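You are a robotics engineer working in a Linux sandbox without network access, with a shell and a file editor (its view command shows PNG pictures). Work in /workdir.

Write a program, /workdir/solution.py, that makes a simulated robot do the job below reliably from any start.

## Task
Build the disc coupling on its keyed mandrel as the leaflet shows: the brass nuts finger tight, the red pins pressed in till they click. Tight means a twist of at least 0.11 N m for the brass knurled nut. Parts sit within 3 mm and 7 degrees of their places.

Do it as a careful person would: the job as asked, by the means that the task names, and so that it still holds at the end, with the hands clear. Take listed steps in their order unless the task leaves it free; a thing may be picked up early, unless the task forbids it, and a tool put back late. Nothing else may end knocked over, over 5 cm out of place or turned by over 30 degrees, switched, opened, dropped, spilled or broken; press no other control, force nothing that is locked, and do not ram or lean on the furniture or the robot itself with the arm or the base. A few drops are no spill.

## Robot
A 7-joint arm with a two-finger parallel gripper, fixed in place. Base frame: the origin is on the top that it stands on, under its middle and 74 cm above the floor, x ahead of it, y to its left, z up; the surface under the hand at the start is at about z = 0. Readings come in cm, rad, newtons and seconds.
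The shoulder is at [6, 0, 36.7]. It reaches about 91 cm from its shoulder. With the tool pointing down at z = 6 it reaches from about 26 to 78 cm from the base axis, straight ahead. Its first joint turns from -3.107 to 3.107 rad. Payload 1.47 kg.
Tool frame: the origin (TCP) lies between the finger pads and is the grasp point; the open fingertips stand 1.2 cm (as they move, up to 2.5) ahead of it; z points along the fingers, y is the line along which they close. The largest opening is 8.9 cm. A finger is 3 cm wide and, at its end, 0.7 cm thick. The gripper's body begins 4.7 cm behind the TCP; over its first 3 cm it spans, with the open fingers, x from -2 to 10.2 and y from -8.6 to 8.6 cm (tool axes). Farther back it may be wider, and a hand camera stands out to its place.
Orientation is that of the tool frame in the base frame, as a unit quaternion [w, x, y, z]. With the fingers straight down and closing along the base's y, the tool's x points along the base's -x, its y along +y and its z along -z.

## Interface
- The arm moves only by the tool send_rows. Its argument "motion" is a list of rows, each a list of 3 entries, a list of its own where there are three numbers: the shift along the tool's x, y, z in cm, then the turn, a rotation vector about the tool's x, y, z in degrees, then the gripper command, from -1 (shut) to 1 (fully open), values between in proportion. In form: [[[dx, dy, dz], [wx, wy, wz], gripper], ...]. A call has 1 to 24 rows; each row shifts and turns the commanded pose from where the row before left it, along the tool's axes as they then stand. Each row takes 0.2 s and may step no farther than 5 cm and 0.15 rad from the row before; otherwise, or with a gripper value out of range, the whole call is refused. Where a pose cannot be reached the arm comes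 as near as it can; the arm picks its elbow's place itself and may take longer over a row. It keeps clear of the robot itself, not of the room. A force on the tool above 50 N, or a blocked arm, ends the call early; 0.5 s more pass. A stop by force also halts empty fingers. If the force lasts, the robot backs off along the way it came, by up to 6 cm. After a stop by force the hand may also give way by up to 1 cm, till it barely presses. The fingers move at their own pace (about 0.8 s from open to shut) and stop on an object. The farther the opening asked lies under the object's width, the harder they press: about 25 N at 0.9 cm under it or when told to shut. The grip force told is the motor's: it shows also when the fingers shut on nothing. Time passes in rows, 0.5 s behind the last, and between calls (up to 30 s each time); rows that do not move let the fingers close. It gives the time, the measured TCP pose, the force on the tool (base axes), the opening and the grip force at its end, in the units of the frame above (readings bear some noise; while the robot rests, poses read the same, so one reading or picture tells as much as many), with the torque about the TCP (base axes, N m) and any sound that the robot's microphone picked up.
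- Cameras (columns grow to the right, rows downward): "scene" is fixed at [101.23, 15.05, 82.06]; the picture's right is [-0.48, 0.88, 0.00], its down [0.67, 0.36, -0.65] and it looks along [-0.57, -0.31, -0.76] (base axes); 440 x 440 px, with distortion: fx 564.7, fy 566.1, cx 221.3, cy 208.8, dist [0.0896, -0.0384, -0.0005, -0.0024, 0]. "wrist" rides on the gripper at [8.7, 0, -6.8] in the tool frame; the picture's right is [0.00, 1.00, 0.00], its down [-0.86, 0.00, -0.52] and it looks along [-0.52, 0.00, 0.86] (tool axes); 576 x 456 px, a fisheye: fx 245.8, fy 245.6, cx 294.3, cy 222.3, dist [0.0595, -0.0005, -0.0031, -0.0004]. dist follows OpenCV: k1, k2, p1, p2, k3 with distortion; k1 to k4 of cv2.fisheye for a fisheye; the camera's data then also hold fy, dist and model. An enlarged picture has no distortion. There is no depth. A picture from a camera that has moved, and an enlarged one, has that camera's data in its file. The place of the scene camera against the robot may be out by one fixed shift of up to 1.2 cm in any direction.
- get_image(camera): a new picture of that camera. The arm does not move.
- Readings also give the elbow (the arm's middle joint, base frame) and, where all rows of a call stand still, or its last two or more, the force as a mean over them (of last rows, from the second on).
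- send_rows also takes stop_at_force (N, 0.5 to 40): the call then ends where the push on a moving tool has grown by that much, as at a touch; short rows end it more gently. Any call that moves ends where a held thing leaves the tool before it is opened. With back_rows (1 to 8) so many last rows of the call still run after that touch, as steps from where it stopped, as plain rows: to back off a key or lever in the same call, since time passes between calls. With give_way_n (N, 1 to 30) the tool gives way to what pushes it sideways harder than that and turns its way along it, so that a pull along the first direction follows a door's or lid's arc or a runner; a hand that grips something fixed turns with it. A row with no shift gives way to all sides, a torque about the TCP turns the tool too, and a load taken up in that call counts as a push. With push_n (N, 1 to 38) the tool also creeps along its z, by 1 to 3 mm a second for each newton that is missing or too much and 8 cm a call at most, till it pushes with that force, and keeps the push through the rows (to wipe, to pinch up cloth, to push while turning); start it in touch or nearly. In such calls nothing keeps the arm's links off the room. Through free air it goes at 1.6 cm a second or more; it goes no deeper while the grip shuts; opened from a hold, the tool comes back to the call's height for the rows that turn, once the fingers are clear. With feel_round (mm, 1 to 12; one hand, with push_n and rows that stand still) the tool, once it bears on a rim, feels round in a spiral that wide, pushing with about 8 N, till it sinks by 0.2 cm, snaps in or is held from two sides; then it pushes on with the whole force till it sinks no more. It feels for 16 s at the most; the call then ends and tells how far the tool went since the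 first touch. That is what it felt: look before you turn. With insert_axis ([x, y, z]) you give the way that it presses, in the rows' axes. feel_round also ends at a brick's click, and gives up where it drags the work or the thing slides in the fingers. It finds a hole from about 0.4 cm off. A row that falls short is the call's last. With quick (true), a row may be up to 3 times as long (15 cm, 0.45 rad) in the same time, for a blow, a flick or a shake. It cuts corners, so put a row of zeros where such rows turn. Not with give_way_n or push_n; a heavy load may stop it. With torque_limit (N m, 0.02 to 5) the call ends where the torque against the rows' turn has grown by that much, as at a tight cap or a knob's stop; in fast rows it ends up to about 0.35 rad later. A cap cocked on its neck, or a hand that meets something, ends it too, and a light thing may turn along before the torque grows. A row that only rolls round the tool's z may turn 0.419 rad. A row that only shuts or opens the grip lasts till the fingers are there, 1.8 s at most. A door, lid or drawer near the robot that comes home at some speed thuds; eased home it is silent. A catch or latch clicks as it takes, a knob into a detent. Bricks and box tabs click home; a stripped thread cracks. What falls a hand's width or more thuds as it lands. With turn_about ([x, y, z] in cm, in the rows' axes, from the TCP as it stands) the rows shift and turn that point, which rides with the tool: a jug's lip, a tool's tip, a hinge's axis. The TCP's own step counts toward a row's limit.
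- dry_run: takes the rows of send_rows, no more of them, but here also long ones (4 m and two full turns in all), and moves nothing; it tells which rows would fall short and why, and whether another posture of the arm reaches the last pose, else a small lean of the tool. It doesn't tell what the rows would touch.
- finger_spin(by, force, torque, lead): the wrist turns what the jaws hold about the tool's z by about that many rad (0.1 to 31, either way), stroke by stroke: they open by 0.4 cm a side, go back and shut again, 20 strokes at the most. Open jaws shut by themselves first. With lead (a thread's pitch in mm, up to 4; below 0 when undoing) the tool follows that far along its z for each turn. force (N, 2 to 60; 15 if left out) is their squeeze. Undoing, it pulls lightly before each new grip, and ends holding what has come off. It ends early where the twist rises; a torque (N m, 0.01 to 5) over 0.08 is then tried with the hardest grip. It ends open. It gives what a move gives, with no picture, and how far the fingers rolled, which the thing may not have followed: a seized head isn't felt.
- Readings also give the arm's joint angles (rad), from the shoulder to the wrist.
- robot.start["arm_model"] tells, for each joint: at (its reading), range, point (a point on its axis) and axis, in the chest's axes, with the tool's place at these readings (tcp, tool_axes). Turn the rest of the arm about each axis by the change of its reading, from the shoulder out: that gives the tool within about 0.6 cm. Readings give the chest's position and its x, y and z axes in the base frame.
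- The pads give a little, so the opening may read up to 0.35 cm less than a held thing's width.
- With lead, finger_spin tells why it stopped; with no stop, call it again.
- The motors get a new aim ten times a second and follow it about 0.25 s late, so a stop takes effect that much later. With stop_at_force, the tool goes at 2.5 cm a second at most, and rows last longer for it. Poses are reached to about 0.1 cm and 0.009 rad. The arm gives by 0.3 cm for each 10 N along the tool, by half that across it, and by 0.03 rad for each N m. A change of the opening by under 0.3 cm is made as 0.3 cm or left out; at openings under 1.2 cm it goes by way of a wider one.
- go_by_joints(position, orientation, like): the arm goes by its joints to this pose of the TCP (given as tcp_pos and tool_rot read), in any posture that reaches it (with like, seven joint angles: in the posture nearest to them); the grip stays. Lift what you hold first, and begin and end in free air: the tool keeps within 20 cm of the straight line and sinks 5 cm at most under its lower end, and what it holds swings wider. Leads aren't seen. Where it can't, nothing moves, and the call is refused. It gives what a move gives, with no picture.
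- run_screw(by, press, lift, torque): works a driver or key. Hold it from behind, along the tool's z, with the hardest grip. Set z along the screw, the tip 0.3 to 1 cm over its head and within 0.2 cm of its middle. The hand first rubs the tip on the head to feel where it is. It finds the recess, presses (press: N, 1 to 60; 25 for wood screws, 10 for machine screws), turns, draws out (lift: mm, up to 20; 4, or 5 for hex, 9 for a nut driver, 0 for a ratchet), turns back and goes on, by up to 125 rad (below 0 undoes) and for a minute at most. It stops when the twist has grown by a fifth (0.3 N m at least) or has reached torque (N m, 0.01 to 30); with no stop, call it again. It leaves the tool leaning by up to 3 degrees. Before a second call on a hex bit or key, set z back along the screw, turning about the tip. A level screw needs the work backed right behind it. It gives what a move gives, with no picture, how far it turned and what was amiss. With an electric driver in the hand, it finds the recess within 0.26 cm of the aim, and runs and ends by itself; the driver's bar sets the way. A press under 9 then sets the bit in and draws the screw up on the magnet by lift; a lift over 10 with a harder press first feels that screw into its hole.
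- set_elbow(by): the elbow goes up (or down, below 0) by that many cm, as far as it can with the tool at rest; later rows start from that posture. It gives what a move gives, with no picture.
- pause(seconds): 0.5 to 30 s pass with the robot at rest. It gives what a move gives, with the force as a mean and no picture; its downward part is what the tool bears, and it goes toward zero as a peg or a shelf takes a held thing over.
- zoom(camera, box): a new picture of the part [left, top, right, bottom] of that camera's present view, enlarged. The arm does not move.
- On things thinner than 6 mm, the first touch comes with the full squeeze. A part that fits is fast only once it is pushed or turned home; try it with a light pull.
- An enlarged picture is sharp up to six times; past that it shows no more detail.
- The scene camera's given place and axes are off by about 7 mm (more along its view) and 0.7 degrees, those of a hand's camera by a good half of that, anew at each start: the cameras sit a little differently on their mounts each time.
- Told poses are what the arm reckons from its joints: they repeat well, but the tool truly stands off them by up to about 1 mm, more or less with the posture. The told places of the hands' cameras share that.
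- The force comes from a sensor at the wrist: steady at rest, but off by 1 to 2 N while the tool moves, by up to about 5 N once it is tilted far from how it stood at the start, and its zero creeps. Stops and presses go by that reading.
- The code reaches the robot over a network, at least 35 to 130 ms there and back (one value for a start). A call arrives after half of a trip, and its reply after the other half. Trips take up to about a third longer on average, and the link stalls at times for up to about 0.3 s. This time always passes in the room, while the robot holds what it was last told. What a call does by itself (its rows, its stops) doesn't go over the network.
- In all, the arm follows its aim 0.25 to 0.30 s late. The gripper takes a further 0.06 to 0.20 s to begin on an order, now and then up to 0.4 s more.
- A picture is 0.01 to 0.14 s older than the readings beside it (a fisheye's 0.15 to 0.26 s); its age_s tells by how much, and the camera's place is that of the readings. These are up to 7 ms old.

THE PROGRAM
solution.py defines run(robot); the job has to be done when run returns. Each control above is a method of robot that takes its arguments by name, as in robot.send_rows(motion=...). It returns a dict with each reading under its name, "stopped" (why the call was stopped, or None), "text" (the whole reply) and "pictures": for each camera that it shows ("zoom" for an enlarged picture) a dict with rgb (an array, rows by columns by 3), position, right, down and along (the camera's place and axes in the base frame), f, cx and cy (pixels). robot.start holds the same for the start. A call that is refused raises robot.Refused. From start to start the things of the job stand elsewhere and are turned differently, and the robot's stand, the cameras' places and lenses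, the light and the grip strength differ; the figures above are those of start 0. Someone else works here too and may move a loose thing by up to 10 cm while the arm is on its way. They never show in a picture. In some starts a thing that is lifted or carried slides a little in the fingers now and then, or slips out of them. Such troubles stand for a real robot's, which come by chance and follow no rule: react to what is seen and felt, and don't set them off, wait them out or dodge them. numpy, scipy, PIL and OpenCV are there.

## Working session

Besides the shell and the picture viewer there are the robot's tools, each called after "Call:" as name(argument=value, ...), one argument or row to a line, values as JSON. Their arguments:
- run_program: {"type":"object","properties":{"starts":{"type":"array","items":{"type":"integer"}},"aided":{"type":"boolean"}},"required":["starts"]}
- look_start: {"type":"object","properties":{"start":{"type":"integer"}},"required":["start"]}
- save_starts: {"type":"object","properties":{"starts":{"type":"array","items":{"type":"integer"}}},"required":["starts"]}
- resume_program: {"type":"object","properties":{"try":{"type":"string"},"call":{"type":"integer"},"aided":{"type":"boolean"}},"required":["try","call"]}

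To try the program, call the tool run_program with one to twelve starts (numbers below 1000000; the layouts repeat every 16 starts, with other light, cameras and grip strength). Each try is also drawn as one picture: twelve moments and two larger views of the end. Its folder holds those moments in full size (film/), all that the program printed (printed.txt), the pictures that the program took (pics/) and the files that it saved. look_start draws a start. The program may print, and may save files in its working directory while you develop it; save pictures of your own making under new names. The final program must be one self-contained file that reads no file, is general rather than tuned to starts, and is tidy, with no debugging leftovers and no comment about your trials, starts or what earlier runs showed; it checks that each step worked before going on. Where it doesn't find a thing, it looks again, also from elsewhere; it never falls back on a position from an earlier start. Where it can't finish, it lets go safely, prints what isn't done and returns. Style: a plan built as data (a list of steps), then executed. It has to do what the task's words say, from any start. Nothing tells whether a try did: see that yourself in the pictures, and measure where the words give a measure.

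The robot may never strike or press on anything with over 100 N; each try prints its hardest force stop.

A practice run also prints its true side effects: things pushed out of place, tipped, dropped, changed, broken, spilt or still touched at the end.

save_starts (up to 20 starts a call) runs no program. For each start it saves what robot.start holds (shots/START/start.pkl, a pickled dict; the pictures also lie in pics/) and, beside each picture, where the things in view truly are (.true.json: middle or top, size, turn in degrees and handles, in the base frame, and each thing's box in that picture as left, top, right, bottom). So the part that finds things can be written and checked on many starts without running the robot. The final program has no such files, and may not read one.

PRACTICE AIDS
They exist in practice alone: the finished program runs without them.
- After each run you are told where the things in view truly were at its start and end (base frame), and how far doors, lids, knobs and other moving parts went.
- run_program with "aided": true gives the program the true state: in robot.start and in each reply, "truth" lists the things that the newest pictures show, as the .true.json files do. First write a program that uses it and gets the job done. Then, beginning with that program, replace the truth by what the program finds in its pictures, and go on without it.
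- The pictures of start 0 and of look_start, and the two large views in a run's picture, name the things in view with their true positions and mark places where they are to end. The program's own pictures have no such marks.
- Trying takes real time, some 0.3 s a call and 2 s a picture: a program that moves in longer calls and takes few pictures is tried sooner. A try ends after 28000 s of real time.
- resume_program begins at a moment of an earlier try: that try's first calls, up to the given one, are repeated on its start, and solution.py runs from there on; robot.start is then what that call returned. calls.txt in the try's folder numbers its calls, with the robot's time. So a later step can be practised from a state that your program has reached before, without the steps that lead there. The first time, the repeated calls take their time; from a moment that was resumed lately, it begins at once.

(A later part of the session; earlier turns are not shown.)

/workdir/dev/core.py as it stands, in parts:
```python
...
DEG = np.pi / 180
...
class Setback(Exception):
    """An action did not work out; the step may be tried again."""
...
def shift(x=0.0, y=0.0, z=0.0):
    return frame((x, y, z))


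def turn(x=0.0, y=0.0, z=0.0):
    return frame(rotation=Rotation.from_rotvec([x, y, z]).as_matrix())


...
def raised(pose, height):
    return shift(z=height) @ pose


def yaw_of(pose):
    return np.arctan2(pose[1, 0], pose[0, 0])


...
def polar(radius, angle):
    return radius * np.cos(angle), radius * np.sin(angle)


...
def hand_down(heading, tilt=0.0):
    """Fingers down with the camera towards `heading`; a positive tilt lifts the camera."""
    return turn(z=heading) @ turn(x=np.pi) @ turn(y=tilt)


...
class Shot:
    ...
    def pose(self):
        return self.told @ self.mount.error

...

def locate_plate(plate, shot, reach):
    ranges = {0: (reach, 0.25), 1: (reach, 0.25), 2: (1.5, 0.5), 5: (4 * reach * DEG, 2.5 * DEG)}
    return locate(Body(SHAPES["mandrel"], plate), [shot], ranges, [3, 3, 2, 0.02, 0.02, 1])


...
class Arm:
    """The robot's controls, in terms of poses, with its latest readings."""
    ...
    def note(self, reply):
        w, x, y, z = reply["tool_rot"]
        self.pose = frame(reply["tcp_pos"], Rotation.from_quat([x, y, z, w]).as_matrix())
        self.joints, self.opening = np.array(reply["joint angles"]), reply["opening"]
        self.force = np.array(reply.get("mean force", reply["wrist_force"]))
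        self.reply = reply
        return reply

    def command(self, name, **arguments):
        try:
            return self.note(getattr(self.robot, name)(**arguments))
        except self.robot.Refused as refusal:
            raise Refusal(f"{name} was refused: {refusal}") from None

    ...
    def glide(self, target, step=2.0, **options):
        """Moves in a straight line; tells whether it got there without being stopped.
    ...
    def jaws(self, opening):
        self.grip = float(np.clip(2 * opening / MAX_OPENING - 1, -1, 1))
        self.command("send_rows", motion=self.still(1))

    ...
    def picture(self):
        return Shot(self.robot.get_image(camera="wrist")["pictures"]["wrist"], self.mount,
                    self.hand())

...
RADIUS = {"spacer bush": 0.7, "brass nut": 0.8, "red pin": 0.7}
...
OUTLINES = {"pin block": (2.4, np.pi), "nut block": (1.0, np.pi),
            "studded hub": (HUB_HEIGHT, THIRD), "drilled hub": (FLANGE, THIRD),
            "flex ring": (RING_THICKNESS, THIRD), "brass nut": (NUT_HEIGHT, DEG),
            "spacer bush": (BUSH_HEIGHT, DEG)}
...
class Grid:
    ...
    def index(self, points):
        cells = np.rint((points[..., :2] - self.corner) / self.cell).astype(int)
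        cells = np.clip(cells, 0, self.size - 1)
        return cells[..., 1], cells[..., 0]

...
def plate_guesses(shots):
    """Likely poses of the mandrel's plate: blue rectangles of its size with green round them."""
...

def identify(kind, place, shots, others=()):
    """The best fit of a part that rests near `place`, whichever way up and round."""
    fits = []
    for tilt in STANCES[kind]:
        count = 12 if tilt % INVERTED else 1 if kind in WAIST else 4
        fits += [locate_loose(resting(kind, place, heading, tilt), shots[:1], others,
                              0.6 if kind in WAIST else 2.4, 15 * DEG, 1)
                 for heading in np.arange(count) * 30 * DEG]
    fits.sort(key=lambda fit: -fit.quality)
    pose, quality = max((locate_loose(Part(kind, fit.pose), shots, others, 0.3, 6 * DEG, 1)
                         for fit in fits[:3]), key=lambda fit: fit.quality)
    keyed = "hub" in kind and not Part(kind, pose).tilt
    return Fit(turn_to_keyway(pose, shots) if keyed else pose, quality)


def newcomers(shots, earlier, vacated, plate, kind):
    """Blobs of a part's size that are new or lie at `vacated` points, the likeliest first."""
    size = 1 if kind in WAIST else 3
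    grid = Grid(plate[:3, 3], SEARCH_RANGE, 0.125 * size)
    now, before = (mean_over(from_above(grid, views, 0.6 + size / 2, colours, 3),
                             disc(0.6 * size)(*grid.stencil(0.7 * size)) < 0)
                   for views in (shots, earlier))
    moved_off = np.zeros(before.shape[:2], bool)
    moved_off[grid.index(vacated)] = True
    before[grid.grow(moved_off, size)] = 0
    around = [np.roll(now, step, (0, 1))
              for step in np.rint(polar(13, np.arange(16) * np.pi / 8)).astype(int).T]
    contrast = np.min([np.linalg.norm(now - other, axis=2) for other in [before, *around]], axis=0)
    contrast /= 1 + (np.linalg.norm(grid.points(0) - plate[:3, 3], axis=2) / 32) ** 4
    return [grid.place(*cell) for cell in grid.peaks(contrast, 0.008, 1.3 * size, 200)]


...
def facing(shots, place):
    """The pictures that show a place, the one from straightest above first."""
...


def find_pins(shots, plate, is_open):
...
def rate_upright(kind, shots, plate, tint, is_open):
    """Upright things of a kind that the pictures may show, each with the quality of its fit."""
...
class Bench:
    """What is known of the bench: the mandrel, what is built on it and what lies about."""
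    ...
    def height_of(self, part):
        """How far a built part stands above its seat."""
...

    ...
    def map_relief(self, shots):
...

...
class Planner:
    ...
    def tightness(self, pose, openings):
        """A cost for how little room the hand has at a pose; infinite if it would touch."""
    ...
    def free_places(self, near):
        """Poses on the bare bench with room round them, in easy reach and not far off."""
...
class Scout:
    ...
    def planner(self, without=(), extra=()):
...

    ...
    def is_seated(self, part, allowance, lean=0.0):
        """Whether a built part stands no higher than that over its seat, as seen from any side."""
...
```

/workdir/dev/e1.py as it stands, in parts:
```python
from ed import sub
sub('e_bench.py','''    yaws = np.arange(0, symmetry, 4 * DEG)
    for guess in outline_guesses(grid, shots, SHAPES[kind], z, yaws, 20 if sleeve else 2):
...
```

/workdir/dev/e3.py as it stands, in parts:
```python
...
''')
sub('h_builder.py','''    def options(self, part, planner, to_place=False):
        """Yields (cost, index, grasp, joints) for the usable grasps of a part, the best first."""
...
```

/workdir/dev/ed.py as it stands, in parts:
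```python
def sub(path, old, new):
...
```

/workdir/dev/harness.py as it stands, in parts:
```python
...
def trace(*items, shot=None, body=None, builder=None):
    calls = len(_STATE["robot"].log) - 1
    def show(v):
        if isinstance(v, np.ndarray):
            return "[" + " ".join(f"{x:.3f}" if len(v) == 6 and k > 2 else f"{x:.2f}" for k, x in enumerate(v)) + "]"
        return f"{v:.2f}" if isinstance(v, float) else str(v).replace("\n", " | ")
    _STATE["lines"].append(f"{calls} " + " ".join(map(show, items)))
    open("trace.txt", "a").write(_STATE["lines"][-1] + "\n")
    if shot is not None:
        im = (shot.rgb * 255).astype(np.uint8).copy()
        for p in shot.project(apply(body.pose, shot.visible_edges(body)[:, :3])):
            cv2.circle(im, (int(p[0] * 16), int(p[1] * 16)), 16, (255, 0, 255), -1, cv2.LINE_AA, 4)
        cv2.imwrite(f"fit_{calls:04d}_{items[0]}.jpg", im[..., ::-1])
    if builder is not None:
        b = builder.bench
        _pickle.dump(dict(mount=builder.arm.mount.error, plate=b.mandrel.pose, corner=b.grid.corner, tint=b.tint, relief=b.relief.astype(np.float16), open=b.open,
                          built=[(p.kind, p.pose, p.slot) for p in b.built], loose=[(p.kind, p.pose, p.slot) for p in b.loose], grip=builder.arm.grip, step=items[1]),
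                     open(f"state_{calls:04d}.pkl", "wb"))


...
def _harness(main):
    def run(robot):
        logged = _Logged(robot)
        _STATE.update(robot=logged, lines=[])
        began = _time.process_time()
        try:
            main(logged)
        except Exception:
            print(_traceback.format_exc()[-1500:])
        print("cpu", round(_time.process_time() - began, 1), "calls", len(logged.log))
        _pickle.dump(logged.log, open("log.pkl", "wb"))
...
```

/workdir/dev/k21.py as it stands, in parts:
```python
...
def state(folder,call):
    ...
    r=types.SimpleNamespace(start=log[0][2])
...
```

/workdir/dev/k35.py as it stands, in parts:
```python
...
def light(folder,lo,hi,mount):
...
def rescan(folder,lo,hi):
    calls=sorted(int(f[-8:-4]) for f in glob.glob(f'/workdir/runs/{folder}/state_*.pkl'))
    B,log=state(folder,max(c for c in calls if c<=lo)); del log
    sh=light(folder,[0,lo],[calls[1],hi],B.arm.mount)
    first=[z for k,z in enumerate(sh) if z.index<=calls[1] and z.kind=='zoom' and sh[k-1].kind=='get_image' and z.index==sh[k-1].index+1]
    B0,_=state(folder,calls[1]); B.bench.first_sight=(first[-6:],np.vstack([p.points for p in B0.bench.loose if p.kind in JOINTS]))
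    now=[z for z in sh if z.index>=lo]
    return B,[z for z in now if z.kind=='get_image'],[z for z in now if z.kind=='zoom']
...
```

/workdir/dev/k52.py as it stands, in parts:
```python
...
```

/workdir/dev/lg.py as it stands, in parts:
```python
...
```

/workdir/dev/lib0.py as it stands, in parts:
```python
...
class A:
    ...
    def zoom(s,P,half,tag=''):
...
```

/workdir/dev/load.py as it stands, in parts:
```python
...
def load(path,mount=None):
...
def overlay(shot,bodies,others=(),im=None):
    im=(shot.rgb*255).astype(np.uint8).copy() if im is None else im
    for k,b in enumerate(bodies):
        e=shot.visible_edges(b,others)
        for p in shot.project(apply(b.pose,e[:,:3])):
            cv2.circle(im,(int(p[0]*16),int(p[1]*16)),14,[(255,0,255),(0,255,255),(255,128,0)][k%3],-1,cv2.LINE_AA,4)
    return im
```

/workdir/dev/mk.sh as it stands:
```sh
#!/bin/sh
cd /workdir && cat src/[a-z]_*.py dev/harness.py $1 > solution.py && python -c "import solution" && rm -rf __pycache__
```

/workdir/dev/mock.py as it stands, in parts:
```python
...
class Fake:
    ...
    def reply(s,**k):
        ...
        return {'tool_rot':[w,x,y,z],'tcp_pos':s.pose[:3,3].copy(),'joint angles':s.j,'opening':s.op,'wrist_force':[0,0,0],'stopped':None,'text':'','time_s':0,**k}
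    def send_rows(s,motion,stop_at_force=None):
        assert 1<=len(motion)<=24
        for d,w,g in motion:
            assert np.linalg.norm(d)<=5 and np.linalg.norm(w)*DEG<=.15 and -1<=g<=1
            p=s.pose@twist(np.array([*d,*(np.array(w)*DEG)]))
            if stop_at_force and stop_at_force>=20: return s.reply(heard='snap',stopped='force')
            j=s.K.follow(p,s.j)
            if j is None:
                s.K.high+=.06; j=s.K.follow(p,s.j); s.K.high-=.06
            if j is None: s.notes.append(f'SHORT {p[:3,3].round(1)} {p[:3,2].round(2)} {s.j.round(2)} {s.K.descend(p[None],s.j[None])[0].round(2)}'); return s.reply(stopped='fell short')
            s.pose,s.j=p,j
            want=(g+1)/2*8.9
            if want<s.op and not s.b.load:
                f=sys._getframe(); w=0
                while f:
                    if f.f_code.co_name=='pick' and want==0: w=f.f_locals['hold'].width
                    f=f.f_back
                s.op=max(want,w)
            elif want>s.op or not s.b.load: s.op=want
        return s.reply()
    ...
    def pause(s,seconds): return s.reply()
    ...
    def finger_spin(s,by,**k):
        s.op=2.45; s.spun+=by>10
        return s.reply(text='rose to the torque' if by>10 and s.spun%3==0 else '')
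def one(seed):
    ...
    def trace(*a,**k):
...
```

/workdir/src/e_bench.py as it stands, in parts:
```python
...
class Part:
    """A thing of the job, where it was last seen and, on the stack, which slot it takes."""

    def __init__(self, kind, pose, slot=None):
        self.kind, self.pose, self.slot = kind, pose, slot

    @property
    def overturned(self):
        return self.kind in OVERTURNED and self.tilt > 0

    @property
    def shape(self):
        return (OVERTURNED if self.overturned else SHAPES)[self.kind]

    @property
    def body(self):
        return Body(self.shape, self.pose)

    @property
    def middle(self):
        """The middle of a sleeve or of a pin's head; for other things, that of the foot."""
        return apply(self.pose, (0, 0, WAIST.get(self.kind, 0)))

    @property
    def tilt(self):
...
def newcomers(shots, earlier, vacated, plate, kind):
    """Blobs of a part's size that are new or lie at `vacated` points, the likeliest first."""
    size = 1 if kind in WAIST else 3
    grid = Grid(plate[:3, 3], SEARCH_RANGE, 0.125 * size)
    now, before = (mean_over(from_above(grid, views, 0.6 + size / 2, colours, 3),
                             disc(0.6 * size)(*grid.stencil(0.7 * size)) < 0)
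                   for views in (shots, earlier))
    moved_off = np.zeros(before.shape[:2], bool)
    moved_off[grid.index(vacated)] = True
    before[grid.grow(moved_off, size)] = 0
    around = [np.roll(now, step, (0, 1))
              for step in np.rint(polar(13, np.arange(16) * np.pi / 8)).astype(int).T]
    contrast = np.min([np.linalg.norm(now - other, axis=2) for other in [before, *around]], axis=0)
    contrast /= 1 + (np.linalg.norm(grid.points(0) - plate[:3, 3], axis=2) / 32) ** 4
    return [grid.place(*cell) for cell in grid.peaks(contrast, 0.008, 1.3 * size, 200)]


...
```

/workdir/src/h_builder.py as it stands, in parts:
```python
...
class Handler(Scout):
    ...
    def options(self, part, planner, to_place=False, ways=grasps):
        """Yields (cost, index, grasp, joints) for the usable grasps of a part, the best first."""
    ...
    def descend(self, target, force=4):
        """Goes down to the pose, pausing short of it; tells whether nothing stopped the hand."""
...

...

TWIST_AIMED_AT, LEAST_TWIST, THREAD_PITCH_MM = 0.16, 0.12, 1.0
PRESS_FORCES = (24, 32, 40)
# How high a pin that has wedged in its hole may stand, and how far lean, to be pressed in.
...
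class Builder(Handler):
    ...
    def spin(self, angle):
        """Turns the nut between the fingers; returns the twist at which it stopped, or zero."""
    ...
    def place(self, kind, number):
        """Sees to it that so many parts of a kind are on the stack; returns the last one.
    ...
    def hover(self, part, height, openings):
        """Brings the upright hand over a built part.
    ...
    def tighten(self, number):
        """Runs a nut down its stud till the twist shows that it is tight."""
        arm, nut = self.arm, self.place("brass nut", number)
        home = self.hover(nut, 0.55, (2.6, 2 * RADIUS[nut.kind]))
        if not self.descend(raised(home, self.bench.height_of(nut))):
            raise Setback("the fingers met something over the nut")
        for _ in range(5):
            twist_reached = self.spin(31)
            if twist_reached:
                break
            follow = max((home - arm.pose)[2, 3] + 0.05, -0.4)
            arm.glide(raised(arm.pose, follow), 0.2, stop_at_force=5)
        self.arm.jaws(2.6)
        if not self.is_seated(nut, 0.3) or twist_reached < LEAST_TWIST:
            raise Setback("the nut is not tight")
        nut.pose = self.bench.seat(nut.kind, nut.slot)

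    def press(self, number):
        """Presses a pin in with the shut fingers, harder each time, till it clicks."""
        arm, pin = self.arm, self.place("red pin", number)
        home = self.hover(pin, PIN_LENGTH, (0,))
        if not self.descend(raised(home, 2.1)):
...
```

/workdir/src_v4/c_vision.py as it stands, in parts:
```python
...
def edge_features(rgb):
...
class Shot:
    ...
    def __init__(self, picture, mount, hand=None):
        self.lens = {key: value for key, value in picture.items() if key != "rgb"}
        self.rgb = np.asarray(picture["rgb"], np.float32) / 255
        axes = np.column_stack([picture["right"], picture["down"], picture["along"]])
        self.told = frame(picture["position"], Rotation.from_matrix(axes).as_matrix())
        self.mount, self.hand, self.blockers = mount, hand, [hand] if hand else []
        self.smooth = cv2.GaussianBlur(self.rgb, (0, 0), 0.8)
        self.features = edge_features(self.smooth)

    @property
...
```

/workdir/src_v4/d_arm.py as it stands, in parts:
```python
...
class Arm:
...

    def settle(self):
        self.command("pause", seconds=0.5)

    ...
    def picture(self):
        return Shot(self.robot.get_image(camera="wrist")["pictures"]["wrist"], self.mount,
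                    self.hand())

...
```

Call:
save_starts(
  starts=[101],
)

```text
shots/101: start.pkl, pics/000_scene.true.json, pics/000_wrist.true.json
```

```bash
cd /workdir; grep -h -o "strokes slip.*" runs/*/trace.txt | sort | uniq -c | head; cat dev/k21.py; cat dev/t12.py; ls -la runs/025_start101/pics | tail -3; ls -la runs/025_start10*/log.pkl; stat -c '%y %n' runs/025_start101/trace.txt runs/025_start101/calls.txt runs/025_start101/film.png runs/025_start101/state_0000.pkl runs/025_start99/trace.txt runs/025_start99/state_0000.pkl runs/025_start103/state_0000.pkl runs/025_start103/trace.txt
```

```text
      3 strokes slip, at about 0.14 N m
      1 strokes slip, at about 0.14 N m [36.01, -19.6, 7.94] 2.45
      1 strokes slip, at about 0.14 N m [39.71, -16.01, 8.31] 2.52
      1 strokes slip, at about 0.14 N m [44.05, -20.93, 7.99] 2.52
      7 strokes slip, at about 0.15 N m
      1 strokes slip, at about 0.15 N m [34.0, -25.63, 8.28] 2.52
      1 strokes slip, at about 0.15 N m [41.04, -11.47, 8.31] 2.51
      1 strokes slip, at about 0.15 N m [44.0, -20.87, 8.43] 6.67
      1 strokes slip, at about 0.15 N m [44.35, -13.21, 8.09] 2.52
      1 strokes slip, at about 0.15 N m [47.2, -19.1, 8.27] 2.52
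from load import *
import types
core.trace=lambda *a,**k:None
def state(folder,call):
    log=pickle.load(open(f'/workdir/runs/{folder}/log.pkl','rb'))
    st=pickle.load(open(f'/workdir/runs/{folder}/state_{call:04d}.pkl','rb'))
    r=types.SimpleNamespace(start=log[0][2])
    B=Builder(r); B.arm.mount.error=st['mount']
    b=B.bench=Bench(st['plate']); b.grid.corner,b.tint,b.relief,b.open=st['corner'],st['tint'],st['relief'].astype(np.float32),st['open']
    b.built,b.loose=[Part(*p) for p in st['built']],[Part(*p) for p in st['loose']]
    return B,log
if __name__=='__main__':
    B,log=state('014_start14',45)
    part=min(B.bench.loose,key=lambda p:np.linalg.norm(p.middle-[45.23,-23.47,.86]))
    B.bench.loose=[p for p in B.bench.loose if p is part or p.kind!='red pin']
    for c,i,h,j in islice(B.options(part,B.planner([part])),4): print(round(c,2),h.width,h.opening,h.pose[:3,:].round(2).tolist())
    c,i,h,j=next(B.options(part,B.planner([part])))
    B.arm.note(log[106][2]); B.load,B.hold,B.held=part,h,inverse(h.pose)@part.pose; B.bench.loose.remove(part)
    P=B.planner()
    print(P.free_spots(B.arm.pose[:3,3]))
    tool = frame(rotation=h.pose[:3, :3])
    middle = apply(tool @ B.held, (0, 0, WAIST.get(part.kind, 0)))
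    tool = shift(*-middle[:2], 0.1 - apply(tool, B.riders())[:, 2].min()) @ tool
    print(tool, B.arm.opening)
    for w in (3.2,3.8):
        print(w,apply(tool,hand_points(w)[0])[:,2].min(), apply(tool@B.held,part.shape.skin)[:,2].min())
    print(len(list(B.parking(P))))


_withdraw = Builder.withdraw


def _yaw_near(robot, place):
    t = robot.log[-1][2].get("truth") or []
    t = t.get("things", []) if isinstance(t, dict) else t
    t = [x for x in t if "knurled" in x["name"] and np.hypot(*(np.array(x["centre"][:2]) - place[:2])) < 1.5]
    return (t[0]["yaw"], t[0]["centre"][2]) if t else None


def _checked(self):
    _withdraw(self)
    if len(self.bench.built) == 12:
        out, arm = [], self.arm
        nut = [p for p in self.bench.built if p.kind == "brass nut"][0]
        with suppress(Setback):
            self.rise()
            arm.jaws(2.6)
            place = self.bench.seat(nut.kind, nut.slot)
            out.append("skipped")
            home = self.hover(nut, 0.85, (2.6, 1.6))
            before = _yaw_near(arm.robot, nut.middle)
            self.descend(home)
            text = arm.command("finger_spin", by=1.0, force=15, torque=0.125, lead=1.0)["text"]
            arm.aimed = arm.pose
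            arm.jaws(2.6)
            self.rise()
            self.sight([nut])
            out = [before, _yaw_near(arm.robot, nut.middle), text[text.find("fingers rolled"):][:160]]
        print("NUTCHECK", out)
        _withdraw(self)


Builder.withdraw = _checked
-rw-r--r-- 1 agent agent 369336 Jan  1  1970 513_zoom.png
-rw-r--r-- 1 agent agent    199 Jan  1  1970 519_zoom.json
-rw-r--r-- 1 agent agent 317757 Jan  1  1970 519_zoom.png
-rw-r--r-- 1 agent agent 111716577 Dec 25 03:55 runs/025_start103/log.pkl
-rw-r--r-- 1 agent agent 117208279 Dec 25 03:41 runs/025_start105/log.pkl
-rw-r--r-- 1 agent agent 133233875 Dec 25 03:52 runs/025_start106/log.pkl
-rw-r--r-- 1 agent agent 117220721 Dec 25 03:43 runs/025_start108/log.pkl
-rw-r--r-- 1 agent agent 106461645 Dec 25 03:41 runs/025_start109/log.pkl
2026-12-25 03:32:44.706005773 +0000 runs/025_start101/trace.txt
1970-01-01 00:00:00.000000000 +0000 runs/025_start101/calls.txt
1970-01-01 00:00:00.000000000 +0000 runs/025_start101/film.png
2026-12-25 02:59:29.964852299 +0000 runs/025_start101/state_0000.pkl
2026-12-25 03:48:19.205963806 +0000 runs/025_start99/trace.txt
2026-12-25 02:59:59.222845621 +0000 runs/025_start99/state_0000.pkl
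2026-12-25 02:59:29.253257588 +0000 runs/025_start103/state_0000.pkl
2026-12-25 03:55:11.945945270 +0000 runs/025_start103/trace.txt
```

```bash
cd /workdir; cat > dev/t13.py <<'E'


def _probe(robot):
    arm = Arm.__new__(Arm)
    arm.robot, arm.grip = robot, -0.44
    arm.note(robot.pause(seconds=0.5)); arm.aimed = arm.pose
    def show(tag):
        r = arm.reply
        print(tag, r["time_s"], r["tcp_pos"], round(yaw_of(arm.pose), 3), r["wrist_torque"], r["opening"], r["grasp_force"], r["text"][r["text"].find("chest axes") + 62:][:200].replace("\n", " | "))
    show("begin")
    arm.command("finger_spin", by=4, force=40, torque=0.16, lead=1.0); show("spin40")
    arm.command("finger_spin", by=4, force=15, torque=0.16, lead=1.0); show("spin15")
    arm.command("finger_spin", by=4, force=40, torque=0.16, lead=1.0); show("spin40")
    arm.aimed = arm.pose
    arm.jaws(0); show("shut")
    for k in range(8):
        arm.command("send_rows", motion=[[[0, 0, 0], [0, 0, 1.0], -1]] * 3); show("roll")
        if abs(arm.reply["wrist_torque"][2]) > 0.2:
            break
    arm.jaws(2.6); show("open")


run = _harness(_probe)
E
sh dev/mk.sh dev/t13.py; sed -n 234,240p runs/025_start103/calls.txt
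```

```text
234 418.2 s finger_spin
235 419.2 s send_rows
236 488.8 s finger_spin
237 489.6 s send_rows
238 557.3 s finger_spin
239 558.1 s send_rows
240 623.3 s finger_spin
```

Call:
resume_program(
  try="025_start103",
  call=237,
  aided=true,
)

```text
start 103: the program ran to its end; ended at 592 s after 14 calls; force stops 0; side effects: none; picture: runs/027_start103/film.png
truly, at the start (base frame, cm): studded hub middle [46.9, -33.5, 2.5], turned 161.0 degrees; bushed flex ring middle [38.6, -47.3, 0.7], turned -177.0 degrees; drilled hub middle [36.8, -13.9, 1.4], turned 168.0 degrees; spacer bush middle [23.8, -2.6, 0.5], turned 78.0 degrees; spacer bush middle [32.8, -23.3, 0.5], turned 9.0 degrees; spacer bush middle [55.7, -21.5, 0.5], turned 58.0 degrees; brass knurled nut middle [56.8, -36.8, 0.8], turned -158.0 degrees; red drive pin middle [24.3, -28.5, 0.7], turned 109.0 degrees; brass knurled nut middle [36.1, -34.9, 0.8], turned 134.0 degrees; red drive pin middle [47.5, -19.6, 0.7], turned -22.0 degrees; brass knurled nut middle [58.1, -31.0, 0.8], turned 89.0 degrees; red drive pin middle [31.4, -38.1, 0.7], turned 12.0 degrees; pin block middle [21.7, -11.5, 1.2], turned 135.0 degrees; leaflet middle [14.9, -53.1, 13.3], turned 133.0 degrees
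truly, at the end (base frame, cm): studded hub middle [39.7, -27.3, 3.5], turned 130.0 degrees; bushed flex ring middle [40.5, -26.7, 5.4], turned -110.0 degrees; drilled hub middle [36.8, -13.9, 1.4], turned 168.0 degrees; spacer bush middle [37.6, -29.1, 4.3], turned 67.0 degrees; spacer bush middle [44.1, -28.0, 4.3], turned 53.0 degrees; brass knurled nut middle [56.8, -36.8, 0.8], turned -158.0 degrees; red drive pin middle [24.3, -28.5, 0.7], turned 109.0 degrees; brass knurled nut middle [36.1, -34.9, 0.8], turned 134.0 degrees; red drive pin middle [47.5, -19.6, 0.7], turned -22.0 degrees; brass knurled nut middle [37.5, -29.1, 5.9], turned -12.0 degrees; red drive pin middle [31.4, -38.1, 0.7], turned 12.0 degrees; pin block middle [21.7, -11.5, 1.2], turned 135.0 degrees; nut block middle [55.7, -45.4, 0.5], turned 135.0 degrees; leaflet middle [14.9, -53.1, 13.3], turned 133.0 degrees; cylinder barrel middle [63.1, -52.9, 3.2], turned 135.0 degrees; front cap middle [71.7, -56.3, 1.6], turned 123.0 degrees
begin 490.7 [37.69, -29.05, 8.12] 3.042 [0.02, 0.02, 0.01] 2.48 0.0 ]
spin40 519.3 [37.67, -29.1, 8.17] 2.174 [0.01, -0.06, 0.0] 2.48 0.1 ] | fingers rolled: 3.997 | strokes: 3
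spin15 548.2 [37.46, -29.15, 8.18] -1.817 [-0.03, -0.03, 0.01] 2.52 0.1 ] | fingers rolled: 3.997 | strokes: 3
spin40 580.3 [37.45, -29.11, 8.2] -2.649 [0.01, -0.01, 0.0] 2.48 0.1 ] | fingers rolled: 3.997 | strokes: 5
shut 581.5 [37.46, -29.12, 8.2] -2.649 [-0.03, -0.03, 0.02] 1.59 25.2 ]
roll 582.7 [37.47, -29.11, 8.2] -2.7 [0.05, -0.02, 0.05] 1.59 25.6 ]
roll 583.9 [37.48, -29.11, 8.2] -2.753 [0.09, -0.05, 0.03] 1.56 24.8 ]
roll 585.1 [37.49, -29.11, 8.2] -2.804 [0.04, -0.05, 0.08] 1.56 24.6 ]
roll 586.3 [37.49, -29.11, 8.2] -2.857 [0.06, -0.06, 0.03] 1.59 24.7 ]
roll 587.5 [37.47, -29.11, 8.2] -2.909 [0.04, -0.04, 0.07] 1.59 24.8 ]
roll 588.7 [37.47, -29.11, 8.2] -2.959 [0.03, -0.02, 0.08] 1.59 24.4 ]
roll 589.9 [37.47, -29.11, 8.19] -3.011 [0.03, -0.01, 0.08] 1.59 25.0 ]
roll 591.1 [37.47, -29.11, 8.19] -3.066 [0.04, 0.01, 0.09] 1.59 25.0 ]
open 592.1 [37.47, -29.11, 8.19] -3.066 [0.05, -0.01, 0.01] 2.56 0.1 ]
cpu 0.2 calls 15
```

```bash
cd /workdir; cat > dev/t13.py <<'E'


def _probe(robot):
    arm = Arm.__new__(Arm)
    arm.robot, arm.grip = robot, -0.44
    arm.note(robot.pause(seconds=0.5)); arm.aimed = arm.pose
    def show(tag):
        r = arm.reply
        t = robot.zoom(camera="wrist", box=[200, 130, 390, 320]).get("truth") or []
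        t = t.get("things", []) if isinstance(t, dict) else t
        t = [(x["name"][:7], x["yaw"], x["centre"]) for x in t if ("knurled" in x["name"] and np.hypot(*(np.array(x["centre"][:2]) - arm.pose[:2, 3])) < 1.5) or "studded" in x["name"]]
        print(tag, r["time_s"], r["tcp_pos"], round(yaw_of(arm.pose) / DEG), r["wrist_torque"][2], r["opening"], r["grasp_force"], t, r["text"][r["text"].find("chest axes") + 65:][:200].replace("\n", " | "))
    show("begin")
    for force in (15, 15, 25, 40, 60):
        arm.command("finger_spin", by=1, force=force, torque=0.16, lead=1.0); show(f"spin{force}")
    arm.aimed = arm.pose
    arm.jaws(0); show("shut")
    for k in range(3):
        arm.command("send_rows", motion=[[[0, 0, 0], [0, 0, 3.0], -1]] * 8, torque_limit=0.16); show("roll")
    arm.jaws(2.6); show("open")


run = _harness(_probe)
E
sh dev/mk.sh dev/t13.py
```

```text
(no output)
```

Call:
resume_program(
  try="025_start103",
  call=237,
  aided=true,
)

```text
start 103: the program ran to its end; ended at 570 s after 22 calls; force stops 0; side effects: none; picture: runs/028_start103/film.png
truly, at the start (base frame, cm): studded hub middle [46.9, -33.5, 2.5], turned 161.0 degrees; bushed flex ring middle [38.6, -47.3, 0.7], turned -177.0 degrees; drilled hub middle [36.8, -13.9, 1.4], turned 168.0 degrees; spacer bush middle [23.8, -2.6, 0.5], turned 78.0 degrees; spacer bush middle [32.8, -23.3, 0.5], turned 9.0 degrees; spacer bush middle [55.7, -21.5, 0.5], turned 58.0 degrees; brass knurled nut middle [56.8, -36.8, 0.8], turned -158.0 degrees; red drive pin middle [24.3, -28.5, 0.7], turned 109.0 degrees; brass knurled nut middle [36.1, -34.9, 0.8], turned 134.0 degrees; red drive pin middle [47.5, -19.6, 0.7], turned -22.0 degrees; brass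 knurled nut middle [58.1, -31.0, 0.8], turned 89.0 degrees; red drive pin middle [31.4, -38.1, 0.7], turned 12.0 degrees; pin block middle [21.7, -11.5, 1.2], turned 135.0 degrees; leaflet middle [14.9, -53.1, 13.3], turned 133.0 degrees
truly, at the end (base frame, cm): studded hub middle [39.7, -27.3, 3.5], turned 131.0 degrees; bushed flex ring middle [40.5, -26.7, 5.4], turned -109.0 degrees; drilled hub middle [36.8, -13.9, 1.4], turned 168.0 degrees; spacer bush middle [39.8, -22.9, 4.3], turned 15.0 degrees; brass knurled nut middle [56.8, -36.8, 0.8], turned -158.0 degrees; red drive pin middle [24.3, -28.5, 0.7], turned 109.0 degrees; brass knurled nut middle [36.1, -34.9, 0.8], turned 134.0 degrees; red drive pin middle [47.5, -19.6, 0.7], turned -22.0 degrees; brass knurled nut middle [37.6, -29.2, 5.9], turned -10.0 degrees; red drive pin middle [31.4, -38.1, 0.7], turned 12.0 degrees; pin block middle [21.7, -11.5, 1.2], turned 135.0 degrees; nut block middle [55.7, -45.4, 0.5], turned 135.0 degrees; leaflet middle [14.9, -53.1, 13.3], turned 133.0 degrees; cylinder barrel middle [63.1, -52.9, 3.2], turned 135.0 degrees; front cap middle [71.7, -56.3, 1.6], turned 123.0 degrees; blue wiper ring middle [65.2, -63.5, 0.5], turned -45.0 degrees
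begin 490.7 [37.69, -29.05, 8.12] 174 0.01 2.48 0.0 [('studded', 130.0, [39.7, -27.3, 3.5]), ('brass k', -7.0, [37.5, -29.1, 5.9])] 
spin15 499.7 [37.58, -29.23, 8.13] 117 0.02 2.48 0.1 [('studded', 130.0, [39.7, -27.3, 3.5]), ('brass k', -7.0, [37.5, -29.1, 5.9])] ingers rolled: 0.995 | strokes: 1
spin15 515.0 [37.65, -29.21, 8.1] 121 0.01 2.48 0.0 [('studded', 130.0, [39.7, -27.3, 3.5]), ('brass k', -8.0, [37.5, -29.1, 5.9])] ingers rolled: 0.995 | strokes: 1
spin25 530.0 [37.61, -29.3, 8.08] 124 0.01 2.52 0.0 [('studded', 130.0, [39.7, -27.3, 3.5]), ('brass k', -9.0, [37.5, -29.1, 5.9])] ingers rolled: 0.995 | strokes: 1
spin40 545.0 [37.62, -29.31, 8.08] 122 0.01 2.48 0.0 [('studded', 130.0, [39.7, -27.3, 3.5]), ('brass k', -9.0, [37.5, -29.2, 5.9])] ingers rolled: 0.995 | strokes: 1
spin60 561.3 [37.66, -29.35, 8.04] 120 0.01 2.48 0.0 [('studded', 131.0, [39.7, -27.3, 3.5]), ('brass k', -10.0, [37.5, -29.2, 5.9])] ingers rolled: 0.995 | strokes: 1
shut 562.6 [37.64, -29.38, 8.03] 120 0.0 1.59 24.1 [('studded', 131.0, [39.7, -27.3, 3.5]), ('brass k', -9.0, [37.6, -29.2, 5.9])] 
roll 566.1 [37.53, -29.36, 8.05] 96 0.06 1.59 24.7 [('studded', 130.0, [39.7, -27.3, 3.5]), ('brass k', -10.0, [37.5, -29.1, 5.9])] 
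roll 567.5 [37.53, -29.32, 8.06] 90 0.09 1.56 24.3 [('studded', 130.0, [39.7, -27.3, 3.5]), ('brass k', -10.0, [37.6, -29.1, 5.9])] 1.0]]
roll 568.4 [37.54, -29.32, 8.07] 90 0.09 1.56 25.1 [('studded', 130.0, [39.7, -27.3, 3.5]), ('brass k', -10.0, [37.6, -29.1, 5.9])] 
open 569.9 [37.56, -29.31, 8.06] 90 0.0 2.6 0.0 [('studded', 131.0, [39.7, -27.3, 3.5]), ('brass k', -10.0, [37.6, -29.2, 5.9])] 
cpu 0.4 calls 23
```

```bash
cd /workdir; python dev/lg.py 028_start103 14-20 | grep send_rows; cat > dev/t13.py <<'E'


def _probe(robot):
    arm = Arm.__new__(Arm)
    arm.robot, arm.grip = robot, -0.42
    arm.note(robot.pause(seconds=0.5)); arm.aimed = arm.pose
    def show(tag):
        r = arm.reply
        t = robot.zoom(camera="wrist", box=[200, 130, 390, 320]).get("truth") or []
        t = t.get("things", []) if isinstance(t, dict) else t
        t = [(x["name"][:7], x["yaw"], x["centre"][2]) for x in t if ("knurled" in x["name"] and np.hypot(*(np.array(x["centre"][:2]) - arm.pose[:2, 3])) < 1.5) or "studded" in x["name"]]
        print(tag, r["time_s"], r["tcp_pos"], round(yaw_of(arm.pose) / DEG), r["wrist_torque"][2], r["opening"], r["grasp_force"], t, (r["stopped"] or "")[:70], r["text"][r["text"].find("fingers rolled"):][:50].replace("\n", " | "))
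    def wring(limit):
        start = arm.pose
        arm.jaws(0)
        arm.command("send_rows", motion=[[[0, 0, 0], [0, 0, 3.0], -1]] * 24, torque_limit=limit); show(f"roll {limit}")
        arm.jaws(2.6); arm.aimed = arm.pose
        arm.glide(start)
    show("begin")
    wring(0.14); wring(0.08); wring(0.05)
    home = arm.pose
    for by in (12, 10, 16):
        arm.command("finger_spin", by=by, force=15, torque=0.16, lead=1.0); show(f"spin{by}")
    arm.aimed = arm.pose; arm.grip = -0.42
    if arm.joints[6] > 1:
        arm.glide(arm.pose @ turn(z=-1.5))
    for limit in (0.12, 0.12, 0.14, 0.14, 0.16, 0.16):
        wring(limit)


run = _harness(_probe)
E
sh dev/mk.sh dev/t13.py
```

```text
15 send_rows {'motion': 8, 'torque_limit': 0.16} 566.1 [37.53, -29.36, 8.05] [-3.8, -1.1, 0.9] [0.02, 0.02, 0.06] 1.59  
17 send_rows {'motion': 8, 'torque_limit': 0.16} 567.5 [37.53, -29.32, 8.06] [-5.2, -1.9, 0.3] [-0.04, 0.06, 0.09] 1.56 out of reach, approached as far as the arm can: row 3 (row 3: joint 7 at its end (1 is at the shoulder); short by 0.0 cm and 0.052 rad) 
19 send_rows {'motion': 8, 'torque_limit': 0.16} 568.4 [37.54, -29.32, 8.07] [-5.1, -1.7, 0.4] [-0.05, 0.08, 0.09] 1.56 out of reach, approached as far as the arm can: row 1 (row 1: joint 7 at its end (1 is at the shoulder); short by 0.0 cm and 0.052 rad) 
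```

Call:
resume_program(
  try="025_start103",
  call=233,
  aided=true,
)

```text
start 103: the program ran to its end; ended at 586 s after 54 calls; force stops 0; side effects: none; picture: runs/029_start103/film.png
truly, at the start (base frame, cm): studded hub middle [46.9, -33.5, 2.5], turned 161.0 degrees; bushed flex ring middle [38.6, -47.3, 0.7], turned -177.0 degrees; drilled hub middle [36.8, -13.9, 1.4], turned 168.0 degrees; spacer bush middle [23.8, -2.6, 0.5], turned 78.0 degrees; spacer bush middle [32.8, -23.3, 0.5], turned 9.0 degrees; spacer bush middle [55.7, -21.5, 0.5], turned 58.0 degrees; brass knurled nut middle [56.8, -36.8, 0.8], turned -158.0 degrees; red drive pin middle [24.3, -28.5, 0.7], turned 109.0 degrees; brass knurled nut middle [36.1, -34.9, 0.8], turned 134.0 degrees; red drive pin middle [47.5, -19.6, 0.7], turned -22.0 degrees; brass knurled nut middle [58.1, -31.0, 0.8], turned 89.0 degrees; red drive pin middle [31.4, -38.1, 0.7], turned 12.0 degrees; pin block middle [21.7, -11.5, 1.2], turned 135.0 degrees; leaflet middle [14.9, -53.1, 13.3], turned 133.0 degrees
truly, at the end (base frame, cm): studded hub middle [39.7, -27.3, 3.5], turned 131.0 degrees; bushed flex ring middle [40.4, -26.7, 5.4], turned -110.0 degrees; drilled hub middle [36.8, -13.9, 1.4], turned 168.0 degrees; spacer bush middle [37.6, -29.2, 4.3], turned 67.0 degrees; spacer bush middle [44.0, -28.0, 4.3], turned 54.0 degrees; brass knurled nut middle [56.8, -36.8, 0.8], turned -158.0 degrees; red drive pin middle [24.3, -28.5, 0.7], turned 109.0 degrees; brass knurled nut middle [36.1, -34.9, 0.8], turned 134.0 degrees; red drive pin middle [47.5, -19.6, 0.7], turned -22.0 degrees; brass knurled nut middle [37.5, -29.2, 5.9], turned -10.0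 degrees; red drive pin middle [31.4, -38.1, 0.7], turned 12.0 degrees; pin block middle [21.7, -11.5, 1.2], turned 135.0 degrees; nut block middle [55.7, -45.4, 0.5], turned 135.0 degrees; leaflet middle [14.9, -53.1, 13.3], turned 133.0 degrees; cylinder barrel middle [63.1, -52.9, 3.2], turned 135.0 degrees; front cap middle [71.7, -56.3, 1.6], turned 123.0 degrees
begin 358.7 [37.85, -29.53, 8.67] -104 0.0 2.6 0.0 [('studded', 136.0, 3.5), ('brass k', 15.0, 6.4)]  ]
roll 0.14 365.5 [37.85, -29.52, 8.64] -175 0.01 1.59 24.3 [('studded', 137.0, 3.5), ('brass k', -56.0, 6.4)]  ]
roll 0.08 376.3 [37.92, -29.54, 8.64] -176 0.01 1.59 24.8 [('studded', 138.0, 3.5), ('brass k', -127.0, 6.4)]  ]
roll 0.05 387.2 [37.82, -29.41, 8.72] -175 0.01 1.59 24.7 [('studded', 134.0, 3.5), ('brass k', 160.0, 6.3)]  ]
spin12 439.5 [37.71, -29.38, 8.33] -71 0.01 2.48 0.1 [('studded', 133.0, 3.5), ('brass k', -170.0, 6.1)]  fingers rolled: 12.008 | strokes: 6
spin10 478.0 [37.68, -29.29, 8.34] -105 0.01 2.48 0.2 [('studded', 133.0, 3.5), ('brass k', -25.0, 6.0)]  fingers rolled: 10.001 | strokes: 5
spin16 539.5 [37.55, -29.14, 8.4] -174 0.0 2.48 0.1 [('studded', 130.0, 3.5), ('brass k', -7.0, 5.9)] it turns too hard, or the strokes slip, at about 0.15 N m fingers rolled: 10.297 | strokes: 8 | stopped: it turn
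roll 0.12 544.9 [37.53, -29.1, 8.43] -89 -0.02 1.59 24.9 [('studded', 130.0, 3.5), ('brass k', -7.0, 5.9)] stopped in row 2: the torque grew by the amount asked; the commanded p e
roll 0.12 549.1 [37.52, -29.14, 8.4] -90 -0.04 1.59 25.0 [('studded', 130.0, 3.5), ('brass k', -7.0, 5.9)] stopped in row 3: the torque grew by the amount asked; the commanded p e
roll 0.14 553.3 [37.53, -29.19, 8.42] -90 -0.03 1.59 25.0 [('studded', 130.0, 3.5), ('brass k', -7.0, 5.9)] stopped in row 3: the torque grew by the amount asked; the commanded p e
roll 0.14 557.6 [37.52, -29.22, 8.44] -92 -0.03 1.59 25.0 [('studded', 130.0, 3.5), ('brass k', -8.0, 5.9)] stopped in row 3: the torque grew by the amount asked; the commanded p e
roll 0.16 568.7 [37.43, -29.17, 8.44] -160 0.04 1.59 24.4 [('studded', 130.0, 3.5), ('brass k', -9.0, 5.9)]  ]
roll 0.16 582.0 [37.47, -29.21, 8.41] -160 0.1 1.59 25.0 [('studded', 130.0, 3.5), ('brass k', -10.0, 5.9)]  ]
cpu 0.8 calls 55
```

```bash
cd /workdir/dev; python - <<'E'
from ed import sub
sub('d_arm.py','''    def settle(self):''','''    def meets_twist(self, torque):
        """Shuts the fingers and rolls them slowly; tells whether the twist grew that much."""
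        if self.joints[6] > 1:
            self.glide(self.pose @ turn(z=-1))
        self.jaws(0)
        rows = [[[0, 0, 0], [0, 0, 3], self.grip]] * 16
        stopped = self.command("send_rows", motion=rows, torque_limit=torque)["stopped"]
        self.aimed = self.pose
        trace("wrung", stopped, self.reply["wrist_torque"])
        return "torque grew" in (stopped or "")

    def settle(self):''')
sub('h_builder.py','''        """Runs a nut down its stud till the twist shows that it is tight."""
        arm, nut = self.arm, self.place("brass nut", number)
        home = self.hover(nut, 0.55, (2.6, 2 * RADIUS[nut.kind]))
        if not self.descend(raised(home, self.bench.height_of(nut))):
            raise Setback("the fingers met something over the nut")
        for _ in range(5):
            twist_reached = self.spin(31)
            if twist_reached:
                break
            follow = max((home - arm.pose)[2, 3] + 0.05, -0.4)
            arm.glide(raised(arm.pose, follow), 0.2, stop_at_force=5)
        self.arm.jaws(2.6)
        if not self.is_seated(nut, 0.3) or twist_reached < LEAST_TWIST:
''','''        """Runs a nut down its stud till the twist shows that it is tight.

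        The last turn gets a spin of its own, as a spin only feels a twist that rises within it.
        """
        arm, nut = self.arm, self.place("brass nut", number)
        home, height = self.hover(nut, 0.55, (2.6, 2 * RADIUS[nut.kind])), self.bench.height_of(nut)
        if not self.descend(raised(home, height)):
            raise Setback("the fingers met something over the nut")
        free_run = 2 * np.pi * 10 * height / THREAD_PITCH_MM - LAST_TURN
        count = int(np.ceil((free_run - 1) / LONGEST_SPIN))
        for angle in [*(free_run / count for _ in range(count)), LONGEST_SPIN]:
            twist_reached = self.spin(angle)
            if twist_reached or arm.reply["stopped"]:
                break
            follow = max((home - arm.pose)[2, 3] + 0.05, -0.4)
            arm.glide(raised(arm.pose, follow), 0.2, stop_at_force=5)
        tight = twist_reached >= LEAST_TWIST or arm.meets_twist(LEAST_TWIST)
        arm.jaws(2.6)
        if not (self.is_seated(nut, 0.3) and tight):
''')
sub('h_builder.py','''TWIST_AIMED_AT, LEAST_TWIST, THREAD_PITCH_MM = 0.16, 0.12, 1.0
''','''TWIST_AIMED_AT, LEAST_TWIST, THREAD_PITCH_MM = 0.16, 0.125, 1.0
LAST_TURN, LONGEST_SPIN = 8, 14
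''')
E
cat > k54.py <<'E'
from k35 import *
import tracemalloc,resource
folder='025_start109'
calls=sorted(int(f[-8:-4]) for f in glob.glob(f'/workdir/runs/{folder}/state_*.pkl'))
B,log=state(folder,calls[1]); del log
sh=light(folder,[0],[calls[1]],B.arm.mount)
close=[z for k,z in enumerate(sh) if z.kind=='zoom' and sh[k-1].kind=='get_image' and z.index==sh[k-1].index+1][-6:]
wide=[sh[sh.index(z)-1] for z in close]
print([z.smooth.shape for z in sh])
tracemalloc.start()
def peak(name,f):
    tracemalloc.reset_peak(); base=tracemalloc.get_traced_memory()[0]; t=time.time(); r=f(); c,p=tracemalloc.get_traced_memory(); print(name,round((p-base)/1e6),'kept',round((c-base)/1e6),round(time.time()-t,1)); return r
b=Bench(B.bench.mandrel.pose); b.tint=B.bench.tint
peak('guess',lambda:plate_guesses(wide[:2]))
peak('locate_plate',lambda:locate_plate(b.mandrel.pose,close[0],3))
peak('relief',lambda:b.map_relief(wide+close))
peak('pins',lambda:find_pins(close,b.mandrel.pose,b.is_open))
for k in OUTLINES: peak(k,lambda:list(rate_upright(k,close,b.mandrel.pose,b.tint,b.is_open)))
peak('newcomers',lambda:newcomers(close,close,np.zeros((0,3)),b.mandrel.pose,'red pin'))
peak('identify',lambda:identify('studded hub',np.array([43.3,-30.4,0]),facing(close,np.array([43.3,-30.4,0]))[:3]))
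p=[p for p in B.bench.loose if p.kind=='red pin'][0]
peak('options',lambda:next(B.options(p,B.planner([p]))))
P=B.planner(); peak('free',lambda:[P.tightness(m@shift(z=5)@hand_down(0),(2,)) for m in P.free_places(p.middle)])
E
python k54.py
```

```text
[(576, 576, 3), (456, 576, 3), (576, 576, 3), (456, 576, 3), (576, 576, 3), (456, 576, 3), (576, 576, 3), (456, 576, 3), (576, 576, 3), (456, 576, 3), (576, 576, 3), (456, 576, 3), (576, 576, 3), (576, 576, 3), (576, 576, 3), (576, 576, 3)]
guess 32 kept 0 0.6
locate_plate 68 kept 0 1.2
relief 52 kept 4 1.8
pins 78 kept 0 3.5
pin block 78 kept 0 3.1
nut block 78 kept 0 3.2
studded hub 53 kept 0 3.2
drilled hub 53 kept 0 2.5
flex ring 53 kept 0 2.9
brass nut 78 kept 0 3.4
spacer bush 78 kept 0 4.2
newcomers 193 kept 0 4.2
identify 19 kept 0 6.0
options 49 kept 2 1.3
free 52 kept 38 0.6
```

```bash
cd /workdir/dev; python - <<'E'
from ed import sub
sub('c_vision.py','''        self.rgb = np.asarray(picture["rgb"], np.float32) / 255
''','''        self.rgb = np.asarray(picture["rgb"])
''')
sub('c_vision.py','''        self.smooth = cv2.GaussianBlur(self.rgb, (0, 0), 0.8)
        self.features = edge_features(self.smooth)
''','''
    @property
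    @lru_cache(maxsize=3)
    def smooth(self):
        return cv2.GaussianBlur(np.float32(self.rgb) / 255, (0, 0), 0.8)

    @property
    @lru_cache(maxsize=4)
    def features(self):
        return edge_features(self.smooth)
''')
sub('e_bench.py','''    around = [np.roll(now, step, (0, 1))
              for step in np.rint(polar(13, np.arange(16) * np.pi / 8)).astype(int).T]
    contrast = np.min([np.linalg.norm(now - other, axis=2) for other in [before, *around]], axis=0)
''','''    contrast = np.linalg.norm(now - before, axis=2)
    for step in np.rint(polar(13, np.arange(16) * np.pi / 8)).astype(int).T:
        contrast = np.minimum(contrast, np.linalg.norm(now - np.roll(now, step, (0, 1)), axis=2))
''')
sub('/workdir/dev/harness.py','im = (shot.rgb * 255).astype(np.uint8).copy()','im = shot.rgb.astype(np.uint8).copy()')
sub('/workdir/dev/load.py','im=(shot.rgb*255).astype(np.uint8).copy()','im=shot.rgb.astype(np.uint8).copy()')
sub('/workdir/dev/harness.py','''"calls", len(logged.log))''','''"calls", len(logged.log), "MB", __import__("resource").getrusage(0).ru_maxrss // 1000)''')
sub('/workdir/dev/mock.py','def send_rows(s,motion,stop_at_force=None):','def send_rows(s,motion,stop_at_force=None,torque_limit=None):')
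sub('/workdir/dev/mock.py',"s.op=2.45; s.spun+=by>10\n        return s.reply(text='rose to the torque' if by>10 and s.spun%3==0 else '')","s.op=2.45\n        return s.reply(text='rose to the torque' if by==14 else '')")
E
grep -n "\.rgb" ../src/*.py | cut -c1-140; python k54.py; python k52.py 024_start111 024_start104; python - <<'E'
import pickle
l=pickle.load(open('/workdir/runs/025_start109/log.pkl','rb'))
print(l[0][2]['pictures']['wrist']['rgb'].dtype)
E
```

```text
../src/c_vision.py:45:        self.rgb = np.asarray(picture["rgb"])
../src/c_vision.py:53:        return cv2.GaussianBlur(np.float32(self.rgb) / 255, (0, 0), 0.8)
../src/c_vision.py:83:        height, width = self.rgb.shape[:2]
../src/d_arm.py:189:        size = np.array(self.wide.rgb.shape[1::-1])
[(576, 576, 3), (456, 576, 3), (576, 576, 3), (456, 576, 3), (576, 576, 3), (456, 576, 3), (576, 576, 3), (456, 576, 3), (576, 576, 3), (456, 576, 3), (576, 576, 3), (456, 576, 3), (576, 576, 3), (576, 576, 3), (576, 576, 3), (576, 576, 3)]
guess 38 kept 6 0.7
locate_plate 76 kept 8 1.4
relief 53 kept 6 1.8
pins 78 kept 12 4.1
pin block 78 kept 0 2.9
nut block 78 kept 0 3.0
studded hub 53 kept 0 3.0
drilled hub 53 kept 0 2.8
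flex ring 53 kept 0 3.5
brass nut 78 kept 0 3.9
spacer bush 78 kept 0 4.4
newcomers 89 kept 0 4.5
identify 19 kept 0 7.3
options 49 kept 2 1.7
free 52 kept 38 0.7
024_start111 28s 6 lacking {} {'red pin': 3, 'pin block': 1, 'nut block': 1, 'drilled hub': 1, 'studded hub': 1, 'flex ring': 1, 'spacer bush': 3, 'brass nut': 3}
024_start104 27s 6 lacking {'brass nut': 1} {'red pin': 3, 'nut block': 1, 'pin block': 1, 'studded hub': 1, 'flex ring': 1, 'drilled hub': 1, 'spacer bush': 3, 'brass nut': 2}
uint8
```

```bash
cd /workdir; for r in 111 110 106 105 108 97; do echo == $r; grep -E -B3 "SETBACK" runs/025_start$r/trace.txt | grep -v -E "REFUSED|poised|entered|lowered| stack | spin |^--" | sed -E 's/looked again (\{[^}]*\}).*/looked again \1/' | cut -c1-170; done
```

```text
== 111
59 set down spacer bush [0.02 -0.03 -0.16] [0.40 -0.20 0.10] stopped in row 2: the force on the tool changed by as much as was asked; the commanded pose now lies on the r
62 relocate red pin [19.11 -53.49 0.73] [(np.float64(7.1), 'grasps')]
66 pinpoint red pin 0.79 [-0.15 -0.14 0.32] 112 112
69 SETBACK the hand met something over the red pin
416 at grasp [-0.01 -0.02 -0.04 -0.001 -0.001 -0.003] [-0.10 0.10 0.00]
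417 shut 3.80 3.80 [0.19 0.15 0.36]
418 lifted [0.10 0.10 -3.30] 3.80
420 SETBACK the drilled hub has slipped out of the fingers
421 STOPPED go_by_joints the held thing left the tool; the commanded pose is now the measured one [10.03, -55.03, 10.28] 0.00
421 SETBACK the arm was stopped on its way: the held thing left the tool; the commanded pose is now the measured one
421 SETBACK no drilled hub is to be seen
== 110
99 pinpoint red pin 0.87 [-0.02 0.16 -0.09] 112 112
102 at grasp [-0.02 0.06 -0.09 0.001 0.001 -0.001] [0.60 0.00 0.50]
103 shut 0.00 1.58 [2.71 1.09 3.32]
104 SETBACK the fingers did not close on the red pin
278 pinpoint flex ring 0.92 [-0.03 0.01 0.01] 0 0
281 at grasp [0.02 -0.03 -0.02 0.006 -0.000 0.002] [0.70 0.00 0.30]
282 shut 0.00 1.40 [0.75 0.06 0.38]
283 SETBACK the fingers did not close on the flex ring
615 shut 1.36 1.40 [0.48 0.59 0.42]
616 lifted [0.50 0.60 0.00] 1.36
617 STOPPED send_rows stopped in row 6: the held thing left the tool; the commanded pose is now the measured one [48.62, -8.51, 9.24] 0.00
618 SETBACK the red pin has slipped out of the fingers
== 106
109 pinpoint spacer bush 0.84 [-0.01 0.08 -0.00] 0 0
112 at grasp [0.02 -0.04 0.00 -0.002 0.001 -0.001] [0.20 0.00 0.30]
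113 shut 0.00 1.40 [0.15 0.15 0.39]
114 SETBACK the fingers did not close on the spacer bush
278 sighting brass nut 0.78 [0.01 0.01 -0.50 -0.007 0.007 -0.000] height 0.05
278 SETBACK the nut is not tight
511 lifted [0.40 0.60 -0.50] 1.37
516 HEARD thud
516 STOPPED go_by_joints the held thing left the tool; the commanded pose is now the measured one [41.55, -23.57, 35.15] 0.00
516 SETBACK the arm was stopped on its way: the held thing left the tool; the commanded pose is now the measured one
== 105
454 pinpoint red pin 0.82 [0.01 -0.07 -0.00] 90 90
457 at grasp [0.00 -0.06 -0.03 0.002 0.002 -0.004] [0.00 -0.40 -0.30]
458 shut 0.00 1.40 [0.17 -0.30 -0.33]
459 SETBACK the fingers did not close on the red pin
== 108
110 pinpoint spacer bush 0.72 [0.06 -0.06 -0.00] 0 0
113 at grasp [-0.05 0.00 0.09 0.003 0.001 -0.002] [-0.10 0.50 0.20]
114 shut 0.00 1.40 [0.03 0.39 0.14]
115 SETBACK the fingers did not close on the spacer bush
== 97
326 STEP fit the drilled hub
326 fetch drilled hub 0 0.32
332 pinpoint drilled hub 0.09 [2.97 0.48 2.97] 0 117.30
332 SETBACK the drilled hub is not where it was
```

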